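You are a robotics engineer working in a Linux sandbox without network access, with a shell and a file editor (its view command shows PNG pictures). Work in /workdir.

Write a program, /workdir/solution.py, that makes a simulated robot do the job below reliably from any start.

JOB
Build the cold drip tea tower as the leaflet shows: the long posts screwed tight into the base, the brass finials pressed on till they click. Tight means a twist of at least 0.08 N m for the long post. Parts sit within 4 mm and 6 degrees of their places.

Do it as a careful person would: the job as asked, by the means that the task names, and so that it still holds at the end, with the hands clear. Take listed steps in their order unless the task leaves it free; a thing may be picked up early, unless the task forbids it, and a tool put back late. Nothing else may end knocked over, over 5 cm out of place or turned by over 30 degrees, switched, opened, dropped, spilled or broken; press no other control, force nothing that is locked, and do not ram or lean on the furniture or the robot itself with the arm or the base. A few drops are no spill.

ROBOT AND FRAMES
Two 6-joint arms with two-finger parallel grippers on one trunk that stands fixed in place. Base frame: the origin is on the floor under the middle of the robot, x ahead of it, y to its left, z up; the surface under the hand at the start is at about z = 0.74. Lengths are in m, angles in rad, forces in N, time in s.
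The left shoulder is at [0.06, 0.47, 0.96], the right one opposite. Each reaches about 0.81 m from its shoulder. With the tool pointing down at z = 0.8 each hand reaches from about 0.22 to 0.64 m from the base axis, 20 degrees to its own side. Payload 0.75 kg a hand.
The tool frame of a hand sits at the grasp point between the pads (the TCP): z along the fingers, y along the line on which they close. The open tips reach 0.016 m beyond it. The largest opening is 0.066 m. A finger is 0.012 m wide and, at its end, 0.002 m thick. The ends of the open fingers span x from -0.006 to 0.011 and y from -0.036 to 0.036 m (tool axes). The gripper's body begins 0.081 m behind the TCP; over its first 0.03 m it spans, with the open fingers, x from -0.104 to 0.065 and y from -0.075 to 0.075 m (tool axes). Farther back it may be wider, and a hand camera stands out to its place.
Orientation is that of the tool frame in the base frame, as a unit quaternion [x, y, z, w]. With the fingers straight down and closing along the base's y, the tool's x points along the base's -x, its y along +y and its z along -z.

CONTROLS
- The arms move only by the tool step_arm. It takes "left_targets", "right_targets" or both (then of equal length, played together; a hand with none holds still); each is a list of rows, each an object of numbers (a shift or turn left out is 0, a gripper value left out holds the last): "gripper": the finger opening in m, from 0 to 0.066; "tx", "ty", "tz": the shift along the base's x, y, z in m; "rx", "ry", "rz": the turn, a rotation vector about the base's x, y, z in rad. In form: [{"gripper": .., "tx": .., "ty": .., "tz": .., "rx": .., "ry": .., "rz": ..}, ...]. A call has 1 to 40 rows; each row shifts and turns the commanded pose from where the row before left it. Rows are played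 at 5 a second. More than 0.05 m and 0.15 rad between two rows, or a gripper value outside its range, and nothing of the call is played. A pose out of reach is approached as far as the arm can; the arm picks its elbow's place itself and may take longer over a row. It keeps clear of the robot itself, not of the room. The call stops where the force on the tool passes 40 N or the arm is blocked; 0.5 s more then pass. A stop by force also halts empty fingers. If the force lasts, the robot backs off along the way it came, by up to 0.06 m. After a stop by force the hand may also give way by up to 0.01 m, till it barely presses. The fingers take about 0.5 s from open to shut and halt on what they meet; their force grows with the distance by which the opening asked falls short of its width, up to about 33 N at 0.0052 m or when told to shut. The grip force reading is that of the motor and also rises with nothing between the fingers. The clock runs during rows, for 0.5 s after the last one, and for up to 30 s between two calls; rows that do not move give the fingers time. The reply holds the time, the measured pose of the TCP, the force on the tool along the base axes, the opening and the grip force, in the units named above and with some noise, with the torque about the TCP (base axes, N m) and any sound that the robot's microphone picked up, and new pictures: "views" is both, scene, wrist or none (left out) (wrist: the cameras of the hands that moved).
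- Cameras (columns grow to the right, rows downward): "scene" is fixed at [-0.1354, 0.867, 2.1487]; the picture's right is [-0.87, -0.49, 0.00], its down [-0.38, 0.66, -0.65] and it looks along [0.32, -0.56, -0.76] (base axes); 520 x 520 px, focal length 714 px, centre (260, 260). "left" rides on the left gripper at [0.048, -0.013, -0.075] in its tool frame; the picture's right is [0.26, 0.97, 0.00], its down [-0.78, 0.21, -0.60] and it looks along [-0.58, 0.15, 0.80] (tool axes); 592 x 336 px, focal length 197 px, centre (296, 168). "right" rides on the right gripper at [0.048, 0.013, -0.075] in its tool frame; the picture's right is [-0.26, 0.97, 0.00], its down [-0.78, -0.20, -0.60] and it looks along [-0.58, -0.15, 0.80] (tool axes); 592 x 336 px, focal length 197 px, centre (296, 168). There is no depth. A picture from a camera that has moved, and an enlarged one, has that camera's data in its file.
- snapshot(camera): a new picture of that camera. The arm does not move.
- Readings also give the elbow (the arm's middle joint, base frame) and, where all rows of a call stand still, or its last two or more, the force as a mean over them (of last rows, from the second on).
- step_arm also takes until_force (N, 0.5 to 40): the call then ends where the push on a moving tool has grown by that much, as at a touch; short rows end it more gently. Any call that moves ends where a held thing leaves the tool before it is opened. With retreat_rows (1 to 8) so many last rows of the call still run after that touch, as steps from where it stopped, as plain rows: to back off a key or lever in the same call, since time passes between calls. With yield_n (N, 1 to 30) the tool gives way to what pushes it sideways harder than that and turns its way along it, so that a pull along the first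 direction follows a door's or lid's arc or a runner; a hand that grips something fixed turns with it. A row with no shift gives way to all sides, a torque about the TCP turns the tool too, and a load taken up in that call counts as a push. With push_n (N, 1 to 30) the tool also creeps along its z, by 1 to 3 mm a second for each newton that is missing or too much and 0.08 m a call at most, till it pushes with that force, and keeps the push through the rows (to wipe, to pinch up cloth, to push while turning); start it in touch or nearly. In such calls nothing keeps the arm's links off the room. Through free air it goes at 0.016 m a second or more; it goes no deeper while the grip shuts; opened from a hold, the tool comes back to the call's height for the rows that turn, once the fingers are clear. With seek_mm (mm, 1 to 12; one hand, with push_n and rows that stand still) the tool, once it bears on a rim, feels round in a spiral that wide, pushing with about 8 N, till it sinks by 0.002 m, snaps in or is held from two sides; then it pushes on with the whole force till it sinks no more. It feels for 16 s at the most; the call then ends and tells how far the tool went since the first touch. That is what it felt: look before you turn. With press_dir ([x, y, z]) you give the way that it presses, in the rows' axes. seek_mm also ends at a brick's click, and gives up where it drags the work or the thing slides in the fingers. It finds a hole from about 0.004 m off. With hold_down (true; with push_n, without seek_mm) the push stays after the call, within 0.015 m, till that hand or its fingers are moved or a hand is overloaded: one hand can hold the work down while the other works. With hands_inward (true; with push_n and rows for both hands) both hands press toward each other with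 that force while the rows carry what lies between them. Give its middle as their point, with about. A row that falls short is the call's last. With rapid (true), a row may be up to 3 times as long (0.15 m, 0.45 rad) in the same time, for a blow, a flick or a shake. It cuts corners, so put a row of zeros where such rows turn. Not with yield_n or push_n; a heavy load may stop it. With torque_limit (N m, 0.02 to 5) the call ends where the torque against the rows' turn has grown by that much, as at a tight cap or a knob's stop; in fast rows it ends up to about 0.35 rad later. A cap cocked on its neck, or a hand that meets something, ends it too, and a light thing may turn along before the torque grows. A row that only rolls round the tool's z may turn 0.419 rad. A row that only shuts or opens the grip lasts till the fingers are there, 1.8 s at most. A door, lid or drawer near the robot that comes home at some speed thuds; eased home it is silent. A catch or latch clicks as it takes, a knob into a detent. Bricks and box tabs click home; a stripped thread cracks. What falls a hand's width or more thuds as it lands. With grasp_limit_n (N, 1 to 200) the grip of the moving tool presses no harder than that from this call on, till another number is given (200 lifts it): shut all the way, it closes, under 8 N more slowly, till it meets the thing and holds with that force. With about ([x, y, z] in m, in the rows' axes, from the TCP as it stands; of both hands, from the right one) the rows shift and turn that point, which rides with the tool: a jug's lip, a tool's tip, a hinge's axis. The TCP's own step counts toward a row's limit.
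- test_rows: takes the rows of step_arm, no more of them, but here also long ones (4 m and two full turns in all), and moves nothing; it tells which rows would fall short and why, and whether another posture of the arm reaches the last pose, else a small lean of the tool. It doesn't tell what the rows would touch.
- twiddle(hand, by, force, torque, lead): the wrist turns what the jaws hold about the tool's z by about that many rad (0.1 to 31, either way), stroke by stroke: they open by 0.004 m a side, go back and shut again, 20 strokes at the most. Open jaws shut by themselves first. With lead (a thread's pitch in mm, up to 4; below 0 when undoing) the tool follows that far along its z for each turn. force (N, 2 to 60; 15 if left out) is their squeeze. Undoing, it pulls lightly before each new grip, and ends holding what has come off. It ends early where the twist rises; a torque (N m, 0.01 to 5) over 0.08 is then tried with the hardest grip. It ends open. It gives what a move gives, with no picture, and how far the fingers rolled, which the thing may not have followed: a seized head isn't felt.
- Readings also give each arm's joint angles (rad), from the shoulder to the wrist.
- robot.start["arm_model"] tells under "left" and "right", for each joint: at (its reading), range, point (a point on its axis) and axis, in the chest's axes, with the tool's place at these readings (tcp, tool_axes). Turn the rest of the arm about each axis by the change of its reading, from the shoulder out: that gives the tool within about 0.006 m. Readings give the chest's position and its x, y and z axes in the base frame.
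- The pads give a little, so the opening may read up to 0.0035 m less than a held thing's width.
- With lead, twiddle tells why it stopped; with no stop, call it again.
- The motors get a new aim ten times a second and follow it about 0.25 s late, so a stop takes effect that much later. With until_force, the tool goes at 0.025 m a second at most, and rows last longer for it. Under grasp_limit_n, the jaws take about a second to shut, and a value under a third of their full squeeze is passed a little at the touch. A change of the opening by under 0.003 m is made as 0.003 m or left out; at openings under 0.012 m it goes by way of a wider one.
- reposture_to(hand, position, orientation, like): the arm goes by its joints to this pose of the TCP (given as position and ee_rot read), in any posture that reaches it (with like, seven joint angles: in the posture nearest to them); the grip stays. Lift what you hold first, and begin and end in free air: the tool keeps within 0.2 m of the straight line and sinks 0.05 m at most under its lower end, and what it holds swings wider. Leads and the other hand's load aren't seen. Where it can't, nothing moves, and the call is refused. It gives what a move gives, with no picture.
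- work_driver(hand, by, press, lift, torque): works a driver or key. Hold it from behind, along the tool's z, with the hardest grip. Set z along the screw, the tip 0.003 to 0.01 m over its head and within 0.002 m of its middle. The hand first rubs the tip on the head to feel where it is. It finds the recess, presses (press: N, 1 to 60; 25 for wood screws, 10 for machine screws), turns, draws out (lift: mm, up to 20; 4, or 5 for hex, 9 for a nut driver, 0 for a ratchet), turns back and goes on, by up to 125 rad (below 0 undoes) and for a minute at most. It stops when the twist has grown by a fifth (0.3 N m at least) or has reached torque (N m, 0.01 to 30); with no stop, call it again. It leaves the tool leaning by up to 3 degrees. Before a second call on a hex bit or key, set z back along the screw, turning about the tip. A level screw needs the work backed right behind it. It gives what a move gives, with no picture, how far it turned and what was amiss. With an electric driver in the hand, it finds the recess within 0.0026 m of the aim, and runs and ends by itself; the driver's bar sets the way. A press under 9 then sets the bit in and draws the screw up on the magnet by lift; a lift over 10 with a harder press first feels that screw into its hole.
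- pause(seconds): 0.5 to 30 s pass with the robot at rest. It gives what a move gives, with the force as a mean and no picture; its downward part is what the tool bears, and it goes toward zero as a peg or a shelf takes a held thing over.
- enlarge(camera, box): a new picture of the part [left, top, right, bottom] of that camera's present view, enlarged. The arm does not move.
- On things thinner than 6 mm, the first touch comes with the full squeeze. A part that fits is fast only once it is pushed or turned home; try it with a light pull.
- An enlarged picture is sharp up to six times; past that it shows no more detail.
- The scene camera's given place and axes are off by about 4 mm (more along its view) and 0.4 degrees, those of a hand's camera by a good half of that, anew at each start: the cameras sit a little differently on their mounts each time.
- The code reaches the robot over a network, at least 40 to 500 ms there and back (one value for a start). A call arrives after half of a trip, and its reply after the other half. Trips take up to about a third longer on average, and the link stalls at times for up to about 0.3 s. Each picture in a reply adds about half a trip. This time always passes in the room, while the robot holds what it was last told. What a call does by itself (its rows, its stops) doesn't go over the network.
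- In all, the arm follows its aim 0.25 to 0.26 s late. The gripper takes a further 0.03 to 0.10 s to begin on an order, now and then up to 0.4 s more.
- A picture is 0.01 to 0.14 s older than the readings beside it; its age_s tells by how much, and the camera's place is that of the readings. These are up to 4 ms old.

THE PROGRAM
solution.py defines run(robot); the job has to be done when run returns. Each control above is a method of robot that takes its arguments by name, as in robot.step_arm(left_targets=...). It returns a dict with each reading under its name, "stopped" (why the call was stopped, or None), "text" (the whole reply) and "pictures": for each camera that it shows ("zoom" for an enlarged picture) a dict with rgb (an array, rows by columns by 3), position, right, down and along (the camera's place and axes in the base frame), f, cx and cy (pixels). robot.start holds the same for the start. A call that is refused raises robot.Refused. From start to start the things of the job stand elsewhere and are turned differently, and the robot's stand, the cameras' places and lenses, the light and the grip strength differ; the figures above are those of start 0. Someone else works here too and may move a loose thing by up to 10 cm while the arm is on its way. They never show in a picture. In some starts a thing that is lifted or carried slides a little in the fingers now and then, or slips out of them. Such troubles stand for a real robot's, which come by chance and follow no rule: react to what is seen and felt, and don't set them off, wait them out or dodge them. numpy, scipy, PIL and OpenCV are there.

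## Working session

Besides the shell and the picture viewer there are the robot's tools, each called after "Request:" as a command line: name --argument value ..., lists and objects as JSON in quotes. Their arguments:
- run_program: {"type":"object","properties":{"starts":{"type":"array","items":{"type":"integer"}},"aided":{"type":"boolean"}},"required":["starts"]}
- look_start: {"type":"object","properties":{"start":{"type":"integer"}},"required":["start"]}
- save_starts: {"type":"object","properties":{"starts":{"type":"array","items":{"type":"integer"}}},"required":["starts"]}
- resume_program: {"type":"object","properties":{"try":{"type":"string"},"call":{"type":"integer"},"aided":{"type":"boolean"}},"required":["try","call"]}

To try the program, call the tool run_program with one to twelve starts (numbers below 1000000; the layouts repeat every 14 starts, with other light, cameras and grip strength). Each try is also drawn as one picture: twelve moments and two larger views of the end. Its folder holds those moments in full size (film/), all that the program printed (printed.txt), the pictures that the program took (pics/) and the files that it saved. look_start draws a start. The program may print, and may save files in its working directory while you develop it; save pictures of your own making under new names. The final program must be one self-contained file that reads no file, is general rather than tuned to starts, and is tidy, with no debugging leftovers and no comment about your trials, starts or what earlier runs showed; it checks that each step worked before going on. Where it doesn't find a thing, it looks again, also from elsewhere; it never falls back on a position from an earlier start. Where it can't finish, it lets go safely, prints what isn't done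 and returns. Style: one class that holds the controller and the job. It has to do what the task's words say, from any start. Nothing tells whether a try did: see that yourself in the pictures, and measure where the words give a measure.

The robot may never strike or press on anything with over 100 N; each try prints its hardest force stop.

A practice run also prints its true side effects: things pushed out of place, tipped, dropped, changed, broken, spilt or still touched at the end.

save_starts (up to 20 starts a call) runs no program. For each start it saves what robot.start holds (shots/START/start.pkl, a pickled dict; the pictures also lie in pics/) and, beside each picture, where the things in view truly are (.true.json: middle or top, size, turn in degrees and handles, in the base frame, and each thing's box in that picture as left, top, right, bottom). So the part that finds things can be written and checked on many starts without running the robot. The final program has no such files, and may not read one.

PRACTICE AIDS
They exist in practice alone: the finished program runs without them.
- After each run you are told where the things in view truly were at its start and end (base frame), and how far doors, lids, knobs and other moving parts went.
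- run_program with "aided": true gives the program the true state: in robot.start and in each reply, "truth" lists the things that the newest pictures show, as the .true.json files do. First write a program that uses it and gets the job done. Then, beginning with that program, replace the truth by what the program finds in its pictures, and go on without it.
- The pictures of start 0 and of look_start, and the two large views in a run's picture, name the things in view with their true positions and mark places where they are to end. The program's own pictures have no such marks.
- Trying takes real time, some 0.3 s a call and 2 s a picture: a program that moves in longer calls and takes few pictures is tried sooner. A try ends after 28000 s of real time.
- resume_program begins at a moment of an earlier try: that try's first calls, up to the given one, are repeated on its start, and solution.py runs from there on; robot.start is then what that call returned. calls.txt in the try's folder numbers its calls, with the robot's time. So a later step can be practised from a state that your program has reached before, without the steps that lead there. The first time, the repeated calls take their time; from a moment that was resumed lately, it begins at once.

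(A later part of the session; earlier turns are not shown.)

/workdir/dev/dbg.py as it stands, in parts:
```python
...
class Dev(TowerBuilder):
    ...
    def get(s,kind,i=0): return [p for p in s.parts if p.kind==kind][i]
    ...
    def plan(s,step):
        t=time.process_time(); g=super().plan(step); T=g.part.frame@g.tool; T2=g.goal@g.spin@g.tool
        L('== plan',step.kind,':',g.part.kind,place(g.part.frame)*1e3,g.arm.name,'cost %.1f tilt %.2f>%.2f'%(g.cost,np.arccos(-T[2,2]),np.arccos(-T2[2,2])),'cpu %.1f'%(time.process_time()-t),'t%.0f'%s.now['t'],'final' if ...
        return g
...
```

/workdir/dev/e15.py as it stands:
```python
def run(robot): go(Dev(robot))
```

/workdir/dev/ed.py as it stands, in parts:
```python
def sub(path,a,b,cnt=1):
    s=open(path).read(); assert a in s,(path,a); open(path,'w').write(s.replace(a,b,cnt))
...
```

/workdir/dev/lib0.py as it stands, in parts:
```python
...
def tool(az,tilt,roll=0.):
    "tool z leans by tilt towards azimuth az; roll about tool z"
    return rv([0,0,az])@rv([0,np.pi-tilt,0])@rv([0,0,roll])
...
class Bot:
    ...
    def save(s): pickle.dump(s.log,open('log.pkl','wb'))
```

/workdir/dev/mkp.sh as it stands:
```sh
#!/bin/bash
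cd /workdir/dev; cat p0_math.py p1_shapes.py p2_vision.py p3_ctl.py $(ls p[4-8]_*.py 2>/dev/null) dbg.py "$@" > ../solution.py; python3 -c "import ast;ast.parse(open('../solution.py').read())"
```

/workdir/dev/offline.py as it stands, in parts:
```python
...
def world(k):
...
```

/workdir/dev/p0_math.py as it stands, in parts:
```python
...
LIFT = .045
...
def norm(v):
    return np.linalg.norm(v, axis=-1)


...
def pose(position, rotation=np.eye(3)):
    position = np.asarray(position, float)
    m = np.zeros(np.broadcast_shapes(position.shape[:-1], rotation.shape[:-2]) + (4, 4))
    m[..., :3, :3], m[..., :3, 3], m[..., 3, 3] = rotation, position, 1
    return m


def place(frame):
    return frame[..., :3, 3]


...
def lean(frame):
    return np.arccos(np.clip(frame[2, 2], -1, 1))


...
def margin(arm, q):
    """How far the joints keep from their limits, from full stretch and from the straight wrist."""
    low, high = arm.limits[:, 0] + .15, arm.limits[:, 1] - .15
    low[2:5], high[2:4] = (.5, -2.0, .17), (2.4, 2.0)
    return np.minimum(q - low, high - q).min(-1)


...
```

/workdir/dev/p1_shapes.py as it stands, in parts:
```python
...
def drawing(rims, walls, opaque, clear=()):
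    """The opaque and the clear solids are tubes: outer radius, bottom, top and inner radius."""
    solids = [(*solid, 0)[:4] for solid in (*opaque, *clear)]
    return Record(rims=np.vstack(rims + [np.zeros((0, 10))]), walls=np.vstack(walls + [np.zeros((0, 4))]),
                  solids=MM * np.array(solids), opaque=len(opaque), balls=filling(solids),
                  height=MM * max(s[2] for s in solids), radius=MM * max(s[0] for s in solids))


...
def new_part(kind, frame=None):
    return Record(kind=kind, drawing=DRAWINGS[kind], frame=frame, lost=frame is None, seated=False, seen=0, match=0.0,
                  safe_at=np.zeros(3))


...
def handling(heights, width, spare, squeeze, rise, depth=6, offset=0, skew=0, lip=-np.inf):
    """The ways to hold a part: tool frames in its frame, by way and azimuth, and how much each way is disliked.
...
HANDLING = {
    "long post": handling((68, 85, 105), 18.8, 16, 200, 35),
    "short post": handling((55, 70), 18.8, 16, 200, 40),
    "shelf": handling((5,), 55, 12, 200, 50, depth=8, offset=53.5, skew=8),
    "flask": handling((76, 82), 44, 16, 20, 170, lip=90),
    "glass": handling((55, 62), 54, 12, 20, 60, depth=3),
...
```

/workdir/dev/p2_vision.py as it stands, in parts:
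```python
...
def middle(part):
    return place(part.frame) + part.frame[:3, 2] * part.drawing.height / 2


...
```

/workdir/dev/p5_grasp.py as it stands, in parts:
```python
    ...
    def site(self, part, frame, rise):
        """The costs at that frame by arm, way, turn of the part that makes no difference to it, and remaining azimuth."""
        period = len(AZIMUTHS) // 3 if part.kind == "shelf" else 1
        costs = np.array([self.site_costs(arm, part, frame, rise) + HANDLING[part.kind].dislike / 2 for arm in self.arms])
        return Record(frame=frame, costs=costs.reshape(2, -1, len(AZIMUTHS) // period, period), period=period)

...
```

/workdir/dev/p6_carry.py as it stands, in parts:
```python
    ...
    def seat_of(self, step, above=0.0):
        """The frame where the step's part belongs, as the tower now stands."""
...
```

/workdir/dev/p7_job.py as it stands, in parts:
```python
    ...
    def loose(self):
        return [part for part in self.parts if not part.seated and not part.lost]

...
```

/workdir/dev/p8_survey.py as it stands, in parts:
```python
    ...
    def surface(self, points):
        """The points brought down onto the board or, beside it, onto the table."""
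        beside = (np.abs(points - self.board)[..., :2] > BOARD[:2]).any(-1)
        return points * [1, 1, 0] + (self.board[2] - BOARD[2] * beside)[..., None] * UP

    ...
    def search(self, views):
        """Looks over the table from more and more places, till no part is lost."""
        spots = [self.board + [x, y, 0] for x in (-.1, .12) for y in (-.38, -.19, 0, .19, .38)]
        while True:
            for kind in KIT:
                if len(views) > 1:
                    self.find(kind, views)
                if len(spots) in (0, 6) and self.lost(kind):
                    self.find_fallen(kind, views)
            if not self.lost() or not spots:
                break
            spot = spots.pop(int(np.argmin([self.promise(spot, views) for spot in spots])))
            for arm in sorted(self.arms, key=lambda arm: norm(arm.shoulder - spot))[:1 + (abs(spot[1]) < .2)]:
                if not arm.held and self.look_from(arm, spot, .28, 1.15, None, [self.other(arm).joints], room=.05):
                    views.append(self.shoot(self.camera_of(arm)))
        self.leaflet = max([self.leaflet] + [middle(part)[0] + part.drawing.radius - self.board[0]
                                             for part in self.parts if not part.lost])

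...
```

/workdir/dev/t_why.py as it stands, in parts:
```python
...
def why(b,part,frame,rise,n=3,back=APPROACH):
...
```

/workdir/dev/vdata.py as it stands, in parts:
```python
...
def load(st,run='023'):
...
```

```bash
cd /workdir/dev; pkill -f t_grasp; cat ed.py; cat t_grasp.py; cat t_why.py; cat offline.py
```

```text
def sub(path,a,b,cnt=1):
    s=open(path).read(); assert a in s,(path,a); open(path,'w').write(s.replace(a,b,cnt))
def cut(path,a,b,new):
    s=open(path).read(); i=s.index(a); j=s.index(b,i) if b else len(s); open(path,'w').write(s[:i]+new+s[j:])
exec(open('/workdir/dev/offline.py').read())
import sys
for k in map(int,sys.argv[1:]):
    b=world(k); print('== start',k,place(b.base.frame)*1e3)
    for step in b.steps:
        t=time.process_time()
        if not [p for p in b.parts if p.kind==step.kind and not p.seated]: print(step.kind,'none known'); continue
        out='%-10s'%step.kind; cost=0
        for _ in range(6):
            try: g=b.plan(step)
            except Setback as e: out+=' '+str(e); x=[p for p in b.loose() if p.kind==step.kind][0]; out+=' pick %.1f put %.1f'%(b.site(x,x.frame,LIFT).costs.min(),b.site(x,b.seat_of(step),HANDLING[x.kind].rise).costs.min()); cost=99; break
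            x=g.part; cost=max(cost,g.cost); T=x.frame@g.tool; T2=g.goal@g.spin@g.tool
            out+=' %s %s c%.1f tilt %.2f>%.2f az %.0f>%.0f'%('' if x.kind==step.kind else x.kind,g.arm.name[0],g.cost,np.arccos(-T[2,2]),np.arccos(-T2[2,2]),*[np.degrees(np.arctan2(M[1,2],M[0,2])) for M in (T,T2)])+(' ROLL' if T[2,0]>0 else '')
            if g.final: break
            x.frame=g.goal; out+=' via %s'%(place(g.goal)[:2]*1e3)
        if x.kind=='shelf': b.fixtures.append(new_part("stand", pose(b.surface(place(x.frame)))))
        x.frame=b.seat_of(step); x.seated=True; step.part=x
        if step.kind=='long post':
            w=b.choose_turning(x); out+=' | turn %s c%.1f sweep %.0f tilt %.2f h %.0f'%(w.arm.name[0],w.cost,np.degrees(w.sweep),np.arccos(-w.tool[2,2]),w.tool[2,3]*1e3)+' bear %s tilt %.2f'%((place(w.bearing)-place(x.frame))*1e3,np.arccos(-w.bearing[2,2]))
        if cost>3.5 or len(sys.argv)==2 or step.kind=='long post': print(out,'cpu %.1f'%(time.process_time()-t))
exec(open('/workdir/dev/offline.py').read())
import sys
def why(b,part,frame,rise,n=3,back=APPROACH):
    how=HANDLING[part.kind]; si=Record(drawing=part.drawing,frame=frame); tools=frame@how.tools.reshape(-1,4,4)
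    st=[(backed(tools,k*back),how.opening) for k in (0,.4,1)]+[(shifted(tools,up*UP),how.width) for up in np.arange(rise,0,-.045)]
    for arm in b.arms:
        q=inverse(arm,np.array([f for f,_ in st])); room=margin(arm,q).min(0); al=np.nonzero(room>0)[0]
        if not len(al): print('   ',arm.name,'unreachable',room.max()); continue
        obs=[o for o in b.parts+b.fixtures if o is not part]; G=[]
        for k,(_,op) in enumerate(st):
            c,r=arm_balls(arm,q[k,al],op); g=[gap_to(o,c,r) for o in obs]+[gap_to(si,c,r) if op==how.opening else 1+0*c[...,0]]
            P,F=b.parts,b.fixtures; b.parts=b.fixtures=[]; g.append(b.room_gaps(c,r)); b.parts,b.fixtures=P,F; G.append(g)
        G=np.array(G); G[...,:FINGER_BALLS]*=2; m=G.min((0,1,3))
        for i in np.argsort(-m)[:n]:
            k,o,ball=np.unravel_index(G[:,:,i].argmin(),G[:,:,i].shape); T=tools[al[i]]
            print('   ',arm.name,'gap %.1f room %.2f tilt %.2f az %.0f%s z%.0f'%(m[i]*1e3,room[al[i]],np.arccos(-T[2,2]),np.degrees(np.arctan2(T[1,2],T[0,2])),' ROLL' if T[2,0]>0 else '',(T[2,3]-frame[2,3])*1e3),'station',k,([x.kind for x in obs]+['self','room'])[o],'ball',ball,(hand_balls(.03,arm.side)[ball]*1e3 if ball<len(hand_balls(.03,1)) else ''))
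if __name__=='__main__':
  k=int(sys.argv[1]); kind=sys.argv[2]; b=world(k); x=b.get(kind)
  for i,step in enumerate(b.steps):
    if step.kind==kind and len(sys.argv)>3: print('put'); why(b,x,b.seat_of(step),HANDLING[kind].rise); break
    if len(sys.argv)==3 and i in (0,1,3,6,9,13): print('before',i,step.kind); why(b,x,x.frame,LIFT,2)
    p=sorted([p for p in b.loose() if p.kind==step.kind],key=lambda p:-p.frame[1,3])[0]; p.frame=b.seat_of(step); p.seated=True; step.part=p
import subprocess,pickle,json,os
if not os.environ.get('NOBUILD'): subprocess.run('cd /workdir/dev; cat p0_math.py p1_shapes.py p2_vision.py p3_ctl.py p[4-8]_*.py dbg.py > /tmp/build_%d.py'%os.getpid(),shell=True,check=True)
exec(compile(open('/tmp/build_%d.py'%os.getpid()).read(),'/tmp/build_%d.py'%os.getpid(),'exec'))
BASES={0:(.435,-.09),10:(.435,-.09),4:(.485,-.09),2:(.485,.01),3:(.485,.01)}; BASES.update({k:(.435,.01) for k in (1,6,11,13)}); BASES.update({k:(.485,.06) for k in (5,7,8,9,12)})
def world(k):
    st=pickle.load(open(f'/workdir/shots/{k}/start.pkl','rb')); b=Dev(Record(start=st)); b.parts=kit(BASES[k]); b.devworld(BASES[k])
    T=pickle.load(open('/workdir/dev/truths.pkl','rb'))[k]; b.true_parts(T)
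    for t in T:
        if t['tilt']>2 and t['name'] in KIND:
            p=min(b.parts,key=lambda p:norm(place(p.frame)[:2]-t['centre'][:2])); az={9:-22,11:180,12:-90,13:0}[k]
            R=about(2,np.radians(az))@about(1,np.radians(t['tilt'])); p.frame=pose(np.array(t['centre'])-R[:,2]*p.drawing.height/2,R)
    b.leaflet=max([b.leaflet]+[middle(p)[0]+p.drawing.radius-b.board[0] for p in b.parts])
    for a in b.arms: a.joints=PARKED*[a.side,1,1,1,1,1]
    return b
```

```bash
cd /workdir/dev; python3 - <<'E'
from ed import *
sub('p1_shapes.py','"flask": handling((76, 82), 44, 16, 20, 170, lip=90),','"flask": handling((76, 82, 88), 44, 16, 20, 170, depth=8, lip=90),')
sub('p0_math.py','''    low[2:5], high[2:4] = (.5, -2.0, .17), (2.4, 2.0)''','''    low[2:5], high[1:4] = (.5, -2.0, .17), (high[1] + .1, 2.4, 2.0)''')
E
cat > t_one.py <<'E'
exec(open('/workdir/dev/offline.py').read())
import sys
kinds=sys.argv[1].split(',')
for k in map(int,sys.argv[2:]):
    b=world(k); print('== start',k,place(b.base.frame)*1e3)
    for step in b.steps:
        t=time.process_time()
        cand=[p for p in b.loose() if p.kind==step.kind]
        if not cand: print(step.kind,'none known'); continue
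        if step.kind in kinds:
            out='%-10s'%step.kind
            for _ in range(6):
                try: g=b.plan(step)
                except Setback as e: out+=' '+str(e); x=cand[0]; out+=' pick %.1f put %.1f'%(b.site(x,x.frame,LIFT).costs.min(),b.site(x,b.seat_of(step),HANDLING[x.kind].rise).costs.min()); break
                x=g.part; T=x.frame@g.tool; T2=g.goal@g.spin@g.tool
                out+=' %s %s c%.1f tilt %.2f>%.2f az %.0f>%.0f z%.0f'%('' if x.kind==step.kind else x.kind,g.arm.name[0],g.cost,np.arccos(-T[2,2]),np.arccos(-T2[2,2]),*[np.degrees(np.arctan2(M[1,2],M[0,2])) for M in (T,T2)],g.tool[2,3]*1e3)+(' ROLL' if T[2,0]>0 else '')
                if g.final: break
                x.frame=g.goal; out+=' via %s'%(place(g.goal)[:2]*1e3)
            print(out,'cpu %.1f'%(time.process_time()-t))
        else: x=sorted(cand,key=lambda p:-p.frame[1,3])[0]
        if x.kind=='shelf': b.fixtures.append(new_part("stand", pose(b.surface(place(x.frame)))))
        x.frame=b.seat_of(step); x.seated=True; step.part=x
E
(timeout 500 python3 -u t_one.py flask,finial,globe,lid 2 3 4 0 > /tmp/o1.txt 2>&1 &); timeout 500 python3 -u t_one.py flask,finial,globe,lid 7 8 9 11; cat /tmp/o1.txt
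```

```text
== start 7 [485.  60. 750.]
flask       l c1.3 tilt 0.40>0.40 az -60>-40 z97 cpu 6.7
finial      l c0.6 tilt 0.72>0.72 az -50>-40 z26 cpu 2.5
finial      l c0.3 tilt 0.48>0.48 az 0>-40 z26 cpu 1.3
finial      l c0.4 tilt 0.56>0.56 az -70>-50 z26 cpu 0.3
globe       r c2.7 tilt 1.05>1.05 az -60>70 z117 ROLL cpu 0.4
lid        no way is found to bring the lid to its place pick inf put 1.4 cpu 0.3
== start 8 [485.  60. 750.]
flask       l c1.0 tilt 0.32>0.32 az -50>-40 z91 cpu 8.6
finial      l c0.5 tilt 0.72>0.72 az -80>-40 z26 cpu 4.2
finial      l c0.3 tilt 0.48>0.48 az -60>-40 z26 cpu 1.7
finial      l c0.5 tilt 0.56>0.56 az -50>-50 z26 cpu 0.4
globe       r c2.7 tilt 1.05>1.05 az -30>70 z117 ROLL cpu 0.7
lid        no way is found to bring the lid to its place pick inf put 1.4 cpu 0.4
== start 9 [485.  60. 750.]
flask       l c3.6 tilt 0.48>0.48 az -70>-40 z97 cpu 8.1
finial      l c1.4 tilt 0.88>0.88 az -70>-10 z25 cpu 3.1
finial      l c0.2 tilt 0.48>0.48 az 90>-40 z26 cpu 1.9
finial     no way is found to bring the finial to its place pick inf put 0.2 cpu 0.5
globe       r c2.7 tilt 1.05>1.05 az -60>70 z117 ROLL cpu 0.6
lid         l c2.8 tilt 0.80>0.80 az -90>-70 z30 ROLL cpu 0.5
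== start 11 [435.  10. 750.]
flask       l c1.3 tilt 0.40>0.40 az -70>-40 z97 cpu 8.7
finial      l c1.0 tilt 0.80>0.80 az -80>-30 z25 cpu 16.7
finial      l c0.3 tilt 0.48>0.48 az -80>-50 z26 cpu 10.5
finial      l c10.4 tilt 0.61>0.32 az -0>-60 z16 ROLL via [288.5 -98.7]  r c1.4 tilt 0.69>0.88 az 120>100 z25 ROLL cpu 5.2
globe       r c2.0 tilt 0.72>0.72 az 140>50 z124 cpu 0.3
lid         r c3.6 tilt 0.72>0.72 az 80>30 z31 ROLL cpu 0.2
== start 2 [485.  10. 750.]
flask      lid r c10.3 tilt 0.80>0.80 az 40>80 z35 via [ 445. -150.]  r c5.9 tilt 0.32>0.32 az 140>120 z91 via [ 345. -110.]  l c2.2 tilt 0.48>0.48 az -60>-40 z97 cpu 16.2
finial      l c0.8 tilt 0.80>0.80 az -10>-40 z25 cpu 3.7
finial      l c0.4 tilt 0.56>0.56 az -80>-50 z26 cpu 2.1
finial      r c0.4 tilt 0.48>0.48 az 40>50 z26 cpu 0.6
globe       r c2.6 tilt 0.96>0.96 az -100>70 z118 ROLL cpu 0.6
lid         r c3.2 tilt 0.80>0.80 az -10>30 z30 ROLL cpu 0.4
== start 3 [485.  10. 750.]
flask      lid r c10.2 tilt 0.80>0.80 az 40>-50 z35 via [ 345. -270.]  l c2.1 tilt 0.48>0.48 az -100>-40 z97 cpu 11.2
finial      l c0.7 tilt 0.80>0.80 az -70>-40 z25 cpu 3.7
finial      l c0.3 tilt 0.48>0.48 az -110>-50 z26 cpu 1.8
finial      r c0.5 tilt 0.64>0.64 az 40>30 z26 cpu 0.6
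globe       r c2.6 tilt 0.96>0.96 az 110>70 z118 ROLL cpu 0.6
lid         r c3.1 tilt 0.88>0.88 az -60>70 z29 ROLL cpu 0.5
== start 4 [485. -90. 750.]
flask       r c0.8 tilt 0.32>0.32 az -40>40 z91 cpu 9.7
finial      r c0.5 tilt 0.64>0.64 az 10>40 z26 cpu 7.0
finial      l c0.9 tilt 0.80>0.80 az -20>-70 z25 cpu 3.1
finial      r c0.3 tilt 0.48>0.48 az 0>60 z26 cpu 0.3
globe       r c1.9 tilt 0.72>0.72 az -110>40 z124 cpu 0.4
lid         l c4.7 tilt 1.05>1.05 az -70>-50 z34 cpu 0.2
== start 0 [435. -90. 750.]
flask       r c0.7 tilt 0.32>0.32 az 110>40 z91 cpu 8.0
finial      l c1.2 tilt 0.96>0.96 az -140>-60 z25 cpu 3.5
finial      l c0.4 tilt 0.56>0.56 az -80>-60 z26 cpu 1.6
finial      r c0.3 tilt 0.08>0.08 az 130>40 z26 cpu 0.5
globe       r c1.8 tilt 0.72>0.72 az 120>30 z124 cpu 0.4
lid         l c3.8 tilt 0.96>0.96 az -60>-60 z34 cpu 0.2
```

```bash
cd /workdir/dev; (timeout 300 python3 -u t_why.py 7 lid > /tmp/o1.txt 2>&1 &) ; cat > t_why9.py <<'E'
exec(open('/workdir/dev/t_why.py').read().split("if __name__")[0])
b=world(9); x=[p for p in b.parts if p.kind=='finial' and lean(p.frame)>1][0]
print(x.frame*[1,1,1,1e3], b.leaflet)
for p in b.parts: print(p.kind,middle(p)*1e3)
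why(b,x,x.frame,LIFT,4)
for a in b.arms: print(a.limits, a.shoulder, norm(a.upper), a.fore, a.hand)
E
timeout 300 python3 -u t_why9.py; sleep 5; cat /tmp/o1.txt
```

```text
[[   0.     0.4    0.9  689. ]
 [  -0.     0.9   -0.4  211.9]
 [  -1.     0.     0.1  750.3]
 [   0.     0.     0.  1000. ]] 0.22739999999999994
base [485.  60. 761.]
shelf [390. 265. 767.]
shelf [570. 365. 767.]
long post [615. -90. 836.]
short post [520.  -90.  802.5]
long post [ 615. -160.  836.]
short post [ 520.  -160.   802.5]
long post [ 615. -230.  836.]
short post [ 520.  -230.   802.5]
flask [ 320. -160.  795.]
glass [ 595. -328.  786.]
globe [ 450. -341.  813.]
lid [321.   43.  765.5]
finial [701. 207. 751.]
finial [454. 423. 763.]
finial [630. 105. 763.]
    left gap -9.3 room 0.05 tilt 0.80 az -0 z10 station 0 room ball 31 [ 10.2 -17.4  15.    1. ]
    left gap -9.4 room 0.01 tilt 0.87 az -13 z10 station 0 room ball 1 [-0.4 17.4 15.   1. ]
    left gap -9.6 room 0.07 tilt 0.80 az -0 ROLL z6 station 0 room ball 31 [ 10.2 -17.4  15.    1. ]
    left gap -9.6 room 0.09 tilt 0.91 az -4 z9 station 0 room ball 31 [ 10.2 -17.4  15.    1. ]
    right unreachable -0.3041499323936372
[[-3.1  3.1]
 [-1.8  1.2]
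 [ 0.   3.1]
 [-3.1  3.1]
 [-1.8  2.2]
 [-3.1  3.1]] [0.1 0.5 1. ] 0.30583886147653677 0.3000641264796577 0.19974230898835627
[[-3.1  3.1]
 [-1.8  1.2]
 [ 0.   3.1]
 [-3.1  3.1]
 [-1.8  2.2]
 [-3.1  3.1]] [ 0.1 -0.5  1. ] 0.30587248229686625 0.2999411275567257 0.19975577588645588
before 0 long post
    left gap 7.2 room 0.00 tilt 0.72 az -50 ROLL z31 station 0 base ball 86 [ -92.    8. -100.   20.]
    left gap 6.7 room 0.00 tilt 0.72 az -40 z35 station 0 self ball 2 [10.2 16.  15.   1. ]
    right unreachable -0.02210682159882915
before 1 long post
    left gap -20.9 room 0.00 tilt 0.96 az -30 z34 station 0 long post ball 87 [   0.    0. -120.   32.]
    left gap -22.0 room 0.04 tilt 0.96 az -20 z34 station 3 long post ball 77 [  8.  13. -95.  18.]
    right unreachable -0.02210682159882915
before 3 flask
    left gap -22.5 room 0.05 tilt 0.80 az -40 z35 station 0 long post ball 87 [   0.    0. -120.   32.]
    left gap -24.4 room 0.01 tilt 0.80 az -20 ROLL z30 station 0 long post ball 70 [-12. -13. -95.  18.]
    right unreachable -0.02210682159882915
before 6 short post
    left gap -28.2 room 0.03 tilt 0.96 az -60 z34 station 1 long post ball 67 [ -3. -30. -70.  18.]
    left gap -28.9 room 0.02 tilt 0.88 az -60 ROLL z29 station 0 long post ball 61 [ -3.  30. -70.  18.]
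    right unreachable -0.02210682159882915
before 9 shelf
    left gap -28.2 room 0.03 tilt 0.96 az -60 z34 station 1 long post ball 67 [ -3. -30. -70.  18.]
    left gap -28.9 room 0.02 tilt 0.88 az -60 ROLL z29 station 0 long post ball 61 [ -3.  30. -70.  18.]
    right unreachable -0.02210682159882915
before 13 globe
    left gap -28.2 room 0.03 tilt 0.96 az -60 z34 station 1 long post ball 67 [ -3. -30. -70.  18.]
    left gap -28.9 room 0.02 tilt 0.88 az -60 ROLL z29 station 0 long post ball 61 [ -3.  30. -70.  18.]
    right unreachable -0.02210682159882915
```

```bash
cd /workdir; ls shots/9 shots/9/pics shots/11/pics; ls runs | tail -20; python3 - <<'E'
from PIL import Image
a=Image.open('shots/9/pics/000_scene.png'); b=Image.open('shots/11/pics/000_scene.png')
m=Image.new('RGB',(1560,780)); m.paste(a.crop((60,100,400,440)).resize((780,780),Image.LANCZOS),(0,0)); m.paste(b.crop((60,100,400,440)).resize((780,780),Image.LANCZOS),(780,0)); m.save('/tmp/m.png')
E
```

```text
shots/11/pics:
000_left.json
000_left.png
000_left.true.json
000_right.json
000_right.png
000_right.true.json
000_scene.json
000_scene.png
000_scene.true.json

shots/9:
pics
start.pkl

shots/9/pics:
000_left.json
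000_left.png
000_left.true.json
000_right.json
000_right.png
000_right.true.json
000_scene.json
000_scene.png
000_scene.true.json
023_start22
023_start23
023_start25
023_start26
023_start27
024_start0
024_start1
024_start5
024_start6
025_start0
025_start1
025_start10
025_start12
025_start13
025_start4
025_start5
025_start6
026_start10
026_start13
026_start5
```

View /tmp/m.png

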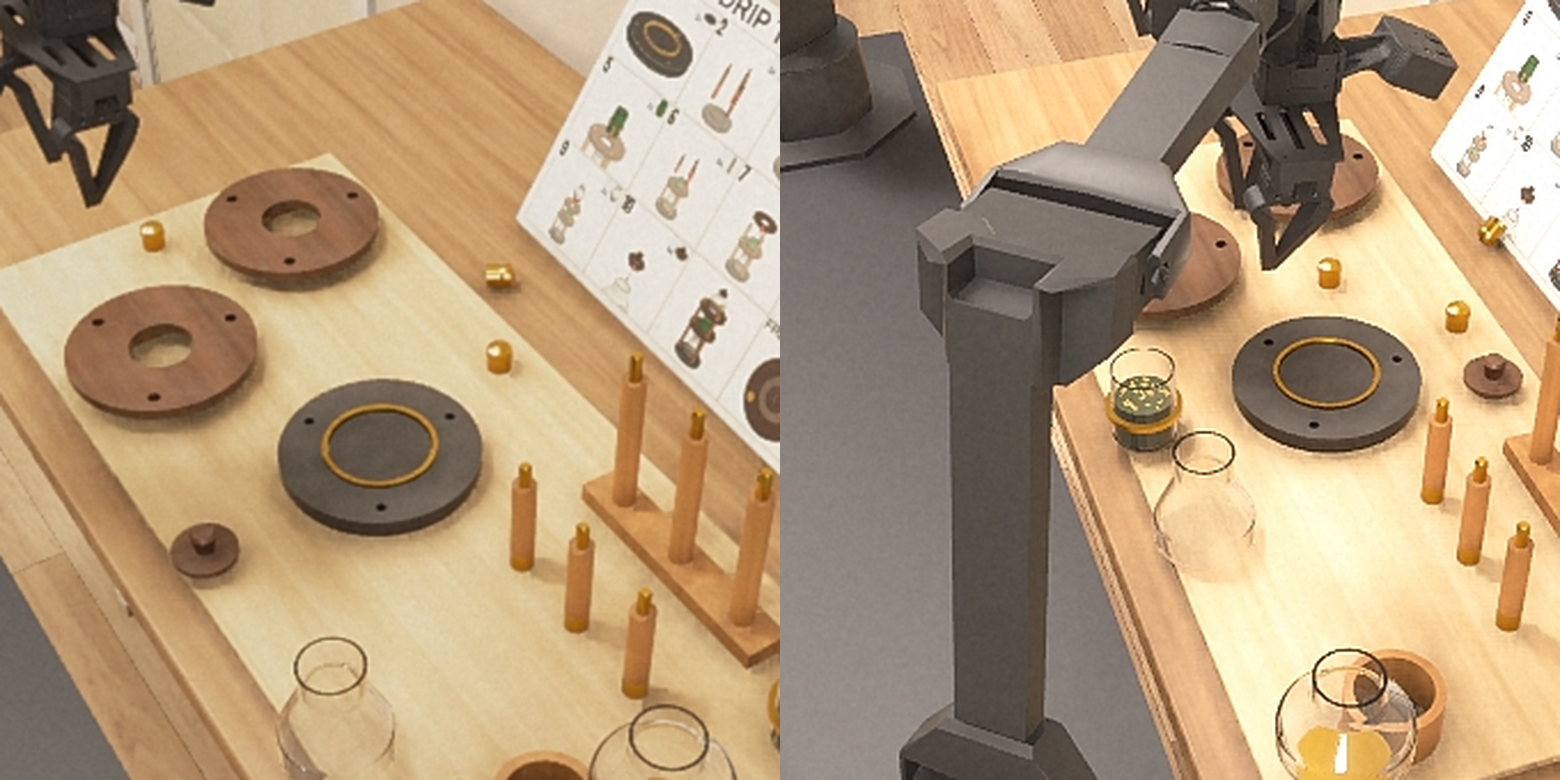

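```bash
cd /workdir; python3 - <<'E'
import json,numpy as np
def bp(k,u,v,z=.74):
    c=json.load(open(f'shots/{k}/pics/000_scene.json')); 
    c=c.get('camera',c)
    d=np.array(c['along'])+np.array(c['right'])*(u-c['cx'])/c['f']+np.array(c['down'])*(v-c['cy'])/c['f']; p=np.array(c['position'])
    return p+d*(z-p[2])/d[2]
print(open('shots/9/pics/000_scene.json').read()[:400])
s=340/780
try:
  print(bp(9,60+517*s,100+217*s)-[.485,.06,0], bp(9,60+779*s,100+470*s)-[.485,.06,0], 'fin',bp(9,60+499*s,100+276*s,.751))
  print(bp(11,60+(1431-780)*s,100+155*s)-[.435,.01,0], bp(11,60+(1559-780)*s,100+308*s)-[.435,.01,0],'fin',bp(11,60+(1492-780)*s,100+232*s,.756))
except Exception as e: print(e)
E
```

```text
{"position": [0.0337, -0.7624, 1.683], "right": [0.8385, -0.5449, 0.0], "down": [-0.3582, -0.5512, -0.7536], "along": [0.4106, 0.6319, -0.6574], "f": 714.3, "cx": 260.0, "cy": 260.0, "age_s": 0.037}
[0.3070375  0.24022193 0.74      ] [ 0.28722593 -0.16565876  0.74      ] fin [0.71667944 0.22054491 0.751     ]
[0.23145073 0.306556   0.74      ] [0.24022095 0.03465616 0.74      ] fin [0.65693272 0.15312267 0.756     ]
```

```bash
cd /workdir; cat > /tmp/lf.py <<'E'
import json,numpy as np,cv2
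from PIL import Image
BASES={0:(.435,-.09),10:(.435,-.09),4:(.485,-.09),2:(.485,.01),3:(.485,.01)}; BASES.update({k:(.435,.01) for k in (1,6,11,13)}); BASES.update({k:(.485,.06) for k in (5,7,8,9,12)})
tiles=[]
for k in range(14):
    c=json.load(open(f'shots/{k}/pics/000_scene.json')); im=cv2.imread(f'shots/{k}/pics/000_scene.png')
    R=np.array([c['right'],c['down'],c['along']]); p=np.array(c['position'])
    X,Y=np.meshgrid(np.arange(.1,.4,.001),np.arange(.45,-.45,-.002)); P=np.stack([X+BASES[k][0],Y+BASES[k][1],X*0+.74],-1)
    L=(P-p)@R.T; u=c['cx']+c['f']*L[...,0]/L[...,2]; v=c['cy']+c['f']*L[...,1]/L[...,2]
    t=cv2.remap(im,u.astype(np.float32),v.astype(np.float32),cv2.INTER_LINEAR)[:,50:270]
    t=np.ascontiguousarray(t); t[::6,75]=(255,0,0); t[::6,100]=(0,0,255); cv2.putText(t,str(k),(5,20),0,.7,(0,0,255),2); tiles.append(t)
cv2.imwrite('/tmp/m.png',np.vstack([np.hstack(tiles[:7]),np.hstack(tiles[7:])]))
E
python3 /tmp/lf.py
```

```text
(no output)
```

View /tmp/m.png

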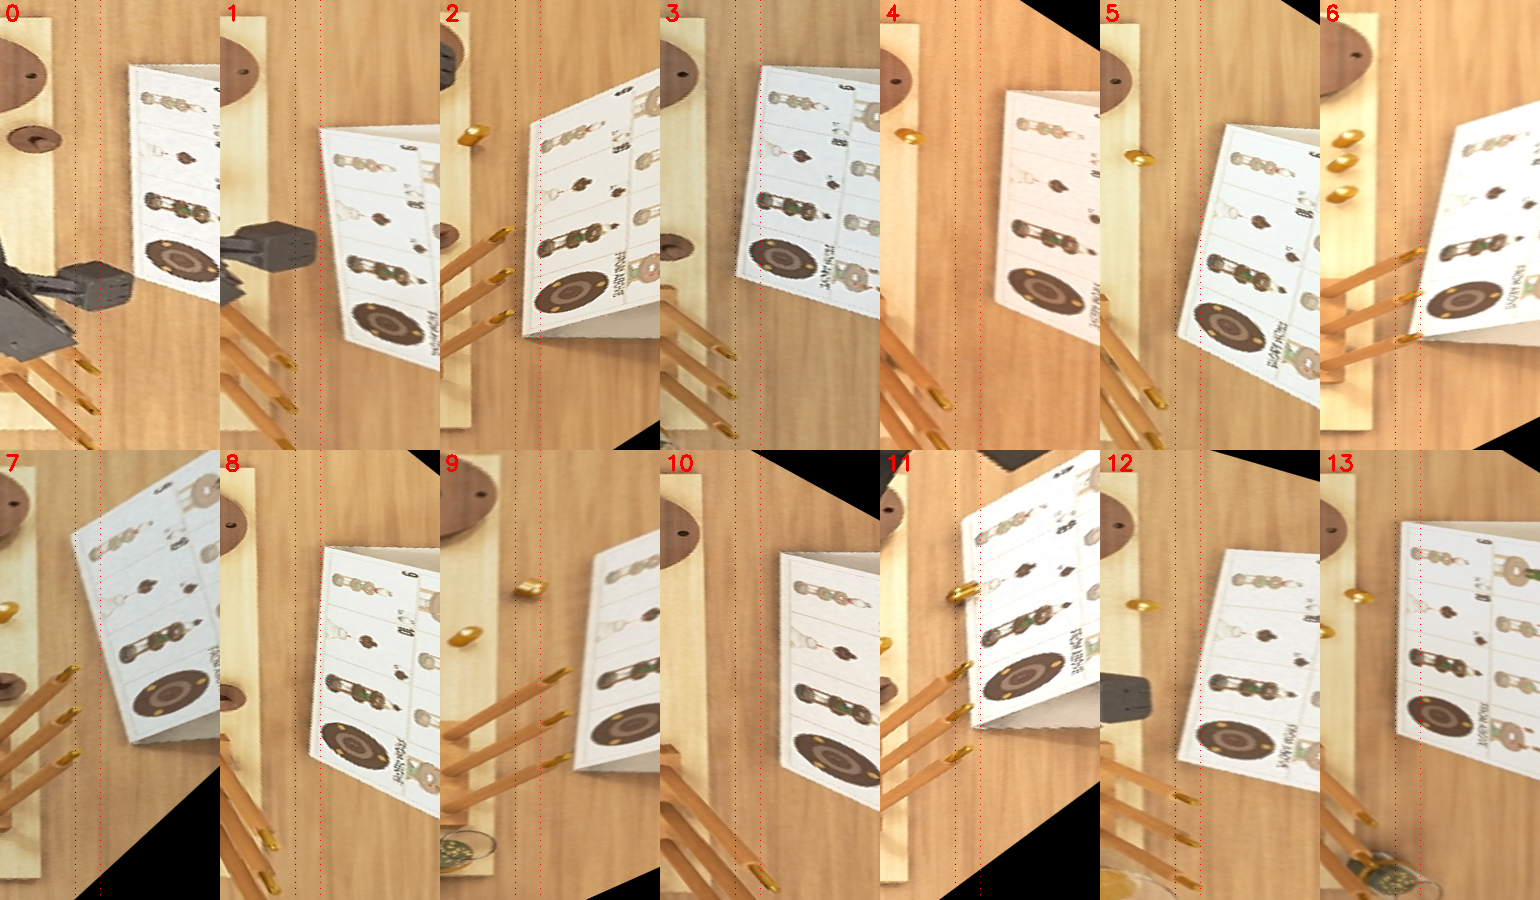

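```bash
cd /workdir/dev; python3 - <<'E'
from ed import *
sub('p8_survey.py','[middle(part)[0] + part.drawing.radius - self.board[0]','[middle(part)[0] + part.drawing.radius + .01 - self.board[0]')
sub('offline.py','middle(p)[0]+p.drawing.radius-b.board[0]','middle(p)[0]+p.drawing.radius+.01-b.board[0]')
E
(timeout 500 python3 -u t_one.py "long post,lid" 7 8 > /tmp/o1.txt 2>&1 &); timeout 500 python3 -u t_one.py finial 9 11; sleep 20; cat /tmp/o1.txt
```

```text
== start 9 [485.  60. 750.]
finial      l c1.4 tilt 0.88>0.88 az -70>-10 z25 cpu 24.5
finial      l c0.2 tilt 0.48>0.48 az 90>-40 z26 cpu 15.2
finial      l c12.7 tilt 0.61>0.56 az -22>-60 z14 via [338.5 -68.7]  r c1.4 tilt 0.69>0.88 az 120>20 z25 ROLL cpu 7.3
== start 11 [435.  10. 750.]
finial      l c1.0 tilt 0.80>0.80 az -80>-30 z25 cpu 25.1
finial      l c0.3 tilt 0.48>0.48 az -80>-50 z26 cpu 16.0
finial      l c10.4 tilt 0.61>0.32 az -0>-60 z16 ROLL via [288.5 -98.7]  r c1.4 tilt 0.69>0.88 az 120>100 z25 ROLL cpu 7.8
== start 7 [485.  60. 750.]
long post  lid l c9.5 tilt 0.80>0.80 az -40>80 z35 via [405. 420.]  r c1.3 tilt 0.80>0.80 az -10>50 z92 cpu 21.9
long post   r c0.5 tilt 0.80>0.80 az 60>50 z75 cpu 5.8
long post   r c0.4 tilt 0.56>0.56 az 30>70 z75 cpu 1.1
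lid         l c2.7 tilt 0.80>0.80 az -130>-70 z30 ROLL cpu 0.5
== start 8 [485.  60. 750.]
long post  lid l c9.4 tilt 0.80>0.80 az -40>-120 z35 via [345. 140.]  r c1.3 tilt 0.80>0.80 az -10>50 z92 cpu 21.9
long post   r c0.5 tilt 0.80>0.80 az 70>50 z75 cpu 5.4
long post   r c0.4 tilt 0.56>0.56 az 30>70 z75 cpu 1.1
lid         l c2.7 tilt 0.64>0.64 az 30>-40 z36 cpu 0.5
```

```bash
cd /workdir; bash dev/mkp.sh e15.py; cat > dev/memmon.sh <<'E'
#!/bin/bash
while true; do echo "$(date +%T) $(free -m | awk '/Mem/{print $3,$7}') | $(ps -eo rss,pcpu,comm --sort=-rss | awk '/python/{printf "%d/%d ",$1/1024,$2}')" >> /tmp/mem.txt; sleep 20; done
E
chmod +x dev/memmon.sh; rm -f /tmp/mem.txt; setsid nohup dev/memmon.sh >/dev/null 2>&1 &
```

```text
(no output)
```

Request:
run_program --starts '[28,30,33,35,37,41]' --aided true

```text
start 28: the program ran to its end; ended at 1711 s after 909 calls; force stops 0; side effects: dt shelf0 is still touched; picture: runs/027_start28/film.png
truly, at the start (base frame, m): ring shelf middle [0.52, 0.215, 0.767], turned -90.0 degrees; ring shelf middle [0.34, 0.115, 0.767], turned -90.0 degrees; short post middle [0.47, -0.24, 0.802], turned -90.0 degrees; short post middle [0.47, -0.31, 0.802], turned -90.0 degrees; short post middle [0.47, -0.38, 0.802], turned -90.0 degrees; tea flask middle [0.469, -0.464, 0.795], turned -35.0 degrees; leaf glass middle [0.328, -0.265, 0.786], turned -173.0 degrees; water globe middle [0.35, -0.44, 0.817], turned -90.0 degrees; globe lid middle [0.595, 0.084, 0.765], turned 177.0 degrees; long post middle [0.565, -0.24, 0.836], turned 90.0 degrees; brass finial middle [0.473, 0.082, 0.763], turned -36.0 degrees; long post middle [0.565, -0.31, 0.836], turned 90.0 degrees; brass finial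 middle [0.406, 0.268, 0.763], turned -88.0 degrees; long post middle [0.565, -0.38, 0.836], turned 90.0 degrees; brass finial middle [0.287, -0.035, 0.763], turned 144.0 degrees; tower base middle [0.435, -0.09, 0.761], turned -90.0 degrees
truly, at the end (base frame, m): ring shelf middle [0.428, -0.093, 1.021], turned -103.0 degrees; ring shelf middle [0.431, -0.095, 0.898], turned -95.0 degrees; short post middle [0.403, -0.034, 0.956], turned -153.0 degrees; short post middle [0.392, -0.149, 0.956], turned -175.0 degrees; short post middle [0.496, -0.101, 0.956], turned -135.0 degrees; tea flask middle [0.43, -0.095, 0.813], turned -110.0 degrees; leaf glass middle [0.432, -0.095, 0.909], turned 143.0 degrees; water globe middle [0.35, -0.44, 0.817], turned -90.0 degrees; globe lid middle [0.595, 0.084, 0.765], turned 177.0 degrees; long post middle [0.496, -0.101, 0.838], turned 174.0 degrees; brass finial middle [0.473, 0.082, 0.763], turned -36.0 degrees; long post middle [0.392, -0.149, 0.838], turned -15.0 degrees; brass finial middle [0.406, 0.268, 0.763], turned -88.0 degrees; long post middle [0.403, -0.035, 0.838], turned 41.0 degrees; brass finial middle [0.287, -0.035, 0.763], turned 144.0 degrees; tower base middle [0.43, -0.095, 0.761], turned -95.0 degrees
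Setback: the right arm finds no free way.
Setback: the right arm finds no free way.
Setback: the right arm finds no free way.
Setback: the shelf does not go in.
Setback: the shelf does not go in.
 s.nset>MAXSET: raise RuntimeError('too many setbacks')
                      ^^^^^^^^^^^^^^^^^^^^^^^^^^^^^^^^^^^^^^^
RuntimeError: too many setbacks

start 30: the program ran to its end; ended at 1822 s after 1000 calls; force stops 0; side effects: dt globe is still touched; picture: runs/027_start30/film.png
truly, at the start (base frame, m): ring shelf middle [0.57, 0.315, 0.767], turned -90.0 degrees; ring shelf middle [0.39, 0.215, 0.767], turned -90.0 degrees; short post middle [0.52, -0.14, 0.802], turned -90.0 degrees; short post middle [0.52, -0.21, 0.802], turned -90.0 degrees; short post middle [0.52, -0.28, 0.802], turned -90.0 degrees; tea flask middle [0.358, -0.16, 0.795], turned -166.0 degrees; leaf glass middle [0.517, -0.36, 0.786], turned 86.0 degrees; water globe middle [0.344, -0.413, 0.803], turned -109.0 degrees; globe lid middle [0.625, -0.03, 0.765], turned -90.0 degrees; long post middle [0.615, -0.14, 0.836], turned 90.0 degrees; brass finial middle [0.35, 0.053, 0.763], turned 49.0 degrees; long post middle [0.615, -0.21, 0.836], turned 90.0 degrees; brass finial middle [0.666, 0.165, 0.763], turned 161.0 degrees; long post middle [0.615, -0.28, 0.836], turned 90.0 degrees; brass finial middle [0.51, 0.148, 0.763], turned -174.0 degrees; tower base middle [0.485, 0.01, 0.761], turned -90.0 degrees
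truly, at the end (base frame, m): ring shelf middle [0.48, 0.012, 0.993], turned -89.0 degrees; ring shelf middle [0.481, 0.011, 0.898], turned 151.0 degrees; short post middle [0.448, -0.046, 0.956], turned -107.0 degrees; short post middle [0.447, 0.068, 0.956], turned -1.0 degrees; short post middle [0.547, 0.014, 0.956], turned -18.0 degrees; tea flask middle [0.48, 0.012, 0.813], turned -86.0 degrees; leaf glass middle [0.48, 0.012, 0.909], turned 42.0 degrees; water globe middle [0.355, -0.398, 0.977], turned -108.0 degrees; globe lid middle [0.451, -0.145, 0.765], turned -28.0 degrees; brass finial middle [0.448, -0.046, 1.011], turned 51.0 degrees; long post middle [0.446, 0.068, 0.838], turned 109.0 degrees; brass finial middle [0.547, 0.014, 1.011], turned 132.0 degrees; brass finial middle [0.447, 0.068, 1.011], turned 177.0 degrees
Setback: the glass is not where it was.
Setback: the right arm finds no free way.
Setback: the right arm finds no free way.
Setback: the right arm finds no free way.
Setback: the right arm finds no free way.
 s.nset>MAXSET: raise RuntimeError('too many setbacks')
                      ^^^^^^^^^^^^^^^^^^^^^^^^^^^^^^^^^^^^^^^
RuntimeError: too many setbacks

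start 33: the program ran to its end; ended at 2167 s after 1208 calls; force stops 0; side effects: none; picture: runs/027_start33/film.png
truly, at the start (base frame, m): ring shelf middle [0.57, 0.365, 0.767], turned -90.0 degrees; ring shelf middle [0.39, 0.265, 0.767], turned -90.0 degrees; short post middle [0.52, -0.09, 0.802], turned -90.0 degrees; short post middle [0.52, -0.16, 0.802], turned -90.0 degrees; short post middle [0.52, -0.23, 0.802], turned -90.0 degrees; tea flask middle [0.33, 0.047, 0.795], turned -110.0 degrees; leaf glass middle [0.514, -0.321, 0.786], turned -82.0 degrees; water globe middle [0.379, -0.169, 0.813], turned -97.0 degrees; globe lid middle [0.35, -0.067, 0.765], turned -142.0 degrees; long post middle [0.615, -0.09, 0.836], turned 90.0 degrees; brass finial middle [0.664, 0.212, 0.763], turned 111.0 degrees; long post middle [0.615, -0.16, 0.836], turned 90.0 degrees; brass finial middle [0.502, 0.23, 0.763], turned 72.0 degrees; long post middle [0.615, -0.23, 0.836], turned 90.0 degrees; brass finial middle [0.574, 0.247, 0.763], turned -56.0 degrees; wiper cage middle [0.52, -0.75, 0.775], turned -90.0 degrees
truly, at the end (base frame, m): ring shelf middle [0.485, 0.065, 0.993], turned -89.0 degrees; ring shelf middle [0.486, 0.065, 0.898], turned 32.0 degrees; short post middle [0.454, 0.007, 0.956], turned -88.0 degrees; short post middle [0.452, 0.122, 0.956], turned -111.0 degrees; tea flask middle [0.486, 0.065, 0.813], turned -39.0 degrees; leaf glass middle [0.487, 0.066, 0.909], turned -1.0 degrees; water globe middle [0.485, 0.065, 1.025], turned -78.0 degrees; globe lid middle [0.485, 0.065, 1.096], turned -130.0 degrees; long post middle [0.551, 0.066, 0.838], turned 151.0 degrees; brass finial middle [0.552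, 0.067, 1.011], turned 82.0 degrees; long post middle [0.453, 0.007, 0.838], turned 108.0 degrees; brass finial middle [0.454, 0.007, 1.011], turned 103.0 degrees; long post middle [0.451, 0.121, 0.838], turned 67.0 degrees; brass finial middle [0.452, 0.122, 1.011], turned -76.0 degrees
Setback: the right arm finds no free way.
Setback: the lid can't be aimed at its place.
Setback: the lid does not sit in its place.
The tower is built.

start 35: the program ran to its end; ended at 2490 s after 1223 calls; force stops 0; side effects: none; picture: runs/027_start35/film.png
truly, at the start (base frame, m): ring shelf middle [0.57, 0.365, 0.767], turned -90.0 degrees; ring shelf middle [0.39, 0.265, 0.767], turned -90.0 degrees; short post middle [0.52, -0.09, 0.802], turned -90.0 degrees; short post middle [0.52, -0.16, 0.802], turned -90.0 degrees; short post middle [0.52, -0.23, 0.802], turned -90.0 degrees; tea flask middle [0.38, -0.09, 0.795], turned -90.0 degrees; leaf glass middle [0.311, 0.079, 0.786], turned 178.0 degrees; water globe middle [0.452, -0.357, 0.803], turned -178.0 degrees; globe lid middle [0.625, 0.02, 0.765], turned -90.0 degrees; long post middle [0.615, -0.09, 0.836], turned 90.0 degrees; brass finial middle [0.554, 0.22, 0.763], turned -157.0 degrees; long post middle [0.615, -0.16, 0.836], turned 90.0 degrees; brass finial middle [0.63, 0.165, 0.763], turned 90.0 degrees; long post middle [0.615, -0.23, 0.836], turned 90.0 degrees; brass finial middle [0.606, 0.253, 0.763], turned -97.0 degrees; wiper cage middle [0.52, -0.75, 0.775], turned -90.0 degrees
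truly, at the end (base frame, m): ring shelf middle [0.483, 0.062, 0.898], turned -89.0 degrees; ring shelf middle [0.482, 0.061, 0.993], turned 31.0 degrees; short post middle [0.548, 0.063, 0.956], turned -51.0 degrees; short post middle [0.449, 0.118, 0.956], turned -38.0 degrees; short post middle [0.451, 0.004, 0.956], turned -19.0 degrees; tea flask middle [0.482, 0.061, 0.813], turned -68.0 degrees; leaf glass middle [0.483, 0.06, 0.909], turned 120.0 degrees; water globe middle [0.452, -0.357, 0.803], turned -178.0 degrees; globe lid middle [0.413, 0.417, 0.765], turned 40.0 degrees; brass finial middle [0.448, 0.118, 1.011], turned -145.0 degrees; long post middle [0.451, 0.004, 0.838], turned 141.0 degrees; brass finial middle [0.548, 0.063, 1.012], turned 101.0 degrees; long post middle [0.449, 0.118, 0.838], turned 89.0 degrees; brass finial middle [0.535, 0.296, 0.763], turned -100.0 degrees; tower base middle [0.483, 0.061, 0.761], turned -89.0 degrees; drip tower board middle [0.484, 0.06, 0.765], turned -90.0 degrees
Setback: the finial is not where it was.
Setback: no way is found to bring the finial to its place.
Setback: no way is found to bring the finial to its place.
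Setback: no way is found to bring the finial to its place.
Setback: no way is found to bring the finial to its place.
 s.nset>MAXSET: raise RuntimeError('too many setbacks')
                      ^^^^^^^^^^^^^^^^^^^^^^^^^^^^^^^^^^^^^^^
RuntimeError: too many setbacks

start 37: the program ran to its end; ended at 1870 s after 1051 calls; force stops 0; side effects: none; picture: runs/027_start37/film.png
truly, at the start (base frame, m): ring shelf middle [0.57, 0.365, 0.767], turned -90.0 degrees; ring shelf middle [0.39, 0.265, 0.767], turned -90.0 degrees; short post middle [0.52, -0.09, 0.802], turned -90.0 degrees; short post middle [0.52, -0.16, 0.802], turned -90.0 degrees; short post middle [0.52, -0.23, 0.802], turned -90.0 degrees; tea flask middle [0.32, -0.16, 0.795], turned 176.0 degrees; leaf glass middle [0.595, -0.328, 0.786], turned -42.0 degrees; water globe middle [0.45, -0.341, 0.813], turned -163.0 degrees; globe lid middle [0.321, 0.043, 0.765], turned -4.0 degrees; long post middle [0.615, -0.09, 0.836], turned 90.0 degrees; brass finial middle [0.701, 0.207, 0.751], turned -125.0 degrees; long post middle [0.615, -0.16, 0.836], turned 90.0 degrees; brass finial middle [0.454, 0.423, 0.763], turned 55.0 degrees; long post middle [0.615, -0.23, 0.836], turned 90.0 degrees; brass finial middle [0.63, 0.105, 0.763], turned 90.0 degrees; tower base middle [0.485, 0.06, 0.761], turned -90.0 degrees
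truly, at the end (base frame, m): ring shelf middle [0.478, 0.064, 0.993], turned -87.0 degrees; ring shelf middle [0.478, 0.065, 0.898], turned 33.0 degrees; short post middle [0.449, 0.005, 0.956], turned -129.0 degrees; short post middle [0.442, 0.12, 0.956], turned -18.0 degrees; leaf glass middle [0.479, 0.066, 0.909], turned -48.0 degrees; water globe middle [0.449, -0.341, 0.813], turned -163.0 degrees; globe lid middle [0.32, 0.043, 0.765], turned -4.0 degrees; brass finial middle [0.701, 0.207, 0.751], turned -125.0 degrees; brass finial middle [0.442, 0.119, 1.011], turned -91.0 degrees; long post middle [0.544, 0.068, 0.838], turned 90.0 degrees; brass finial middle [0.544, 0.067, 1.011], turned 144.0 degrees; tower base middle [0.478, 0.064, 0.761], turned -87.0 degrees; drip tower board middle [0.484, 0.06, 0.765], turned -90.0 degrees
Setback: the left arm finds no free way.
Setback: no way is found to bring the finial to its place.
Setback: no way is found to bring the finial to its place.
Setback: no way is found to bring the finial to its place.
Setback: no way is found to bring the finial to its place.
 s.nset>MAXSET: raise RuntimeError('too many setbacks')
                      ^^^^^^^^^^^^^^^^^^^^^^^^^^^^^^^^^^^^^^^
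RuntimeError: too many setbacks

start 41: the program ran to its end; ended at 1925 s after 1006 calls; force stops 0; side effects: none; picture: runs/027_start41/film.png
truly, at the start (base frame, m): ring shelf middle [0.52, 0.315, 0.767], turned -90.0 degrees; ring shelf middle [0.34, 0.215, 0.767], turned -90.0 degrees; short post middle [0.47, -0.14, 0.802], turned -90.0 degrees; short post middle [0.47, -0.21, 0.802], turned -90.0 degrees; short post middle [0.47, -0.28, 0.802], turned -90.0 degrees; tea flask middle [0.29, -0.184, 0.795], turned 18.0 degrees; leaf glass middle [0.641, -0.351, 0.781], turned -121.0 degrees; water globe middle [0.448, -0.391, 0.813], turned -139.0 degrees; globe lid middle [0.497, 0.181, 0.765], turned -90.0 degrees; long post middle [0.565, -0.14, 0.836], turned 90.0 degrees; brass finial middle [0.618, 0.183, 0.763], turned -7.0 degrees; long post middle [0.565, -0.21, 0.836], turned 90.0 degrees; brass finial middle [0.58, 0.115, 0.763], turned 90.0 degrees; long post middle [0.565, -0.28, 0.836], turned 90.0 degrees; brass finial middle [0.324, -0.023, 0.763], turned -136.0 degrees; tower base middle [0.435, 0.01, 0.761], turned -90.0 degrees
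truly, at the end (base frame, m): ring shelf middle [0.433, 0.006, 0.993], turned -90.0 degrees; ring shelf middle [0.433, 0.006, 0.898], turned 30.0 degrees; short post middle [0.4, 0.063, 0.956], turned -130.0 degrees; short post middle [0.499, 0.006, 0.956], turned -29.0 degrees; short post middle [0.399, -0.051, 0.956], turned -12.0 degrees; tea flask middle [0.432, 0.006, 0.813], turned 116.0 degrees; water globe middle [0.433, 0.006, 1.025], turned -11.0 degrees; globe lid middle [0.433, 0.006, 1.096], turned -62.0 degrees; long post middle [0.4, 0.063, 0.838], turned 176.0 degrees; brass finial middle [0.4, 0.063, 1.011], turned -62.0 degrees; brass finial middle [0.399, -0.051, 1.011], turned 79.0 degrees; brass finial middle [0.499, 0.006, 1.011], turned 154.0 degrees
The tower is built.
```

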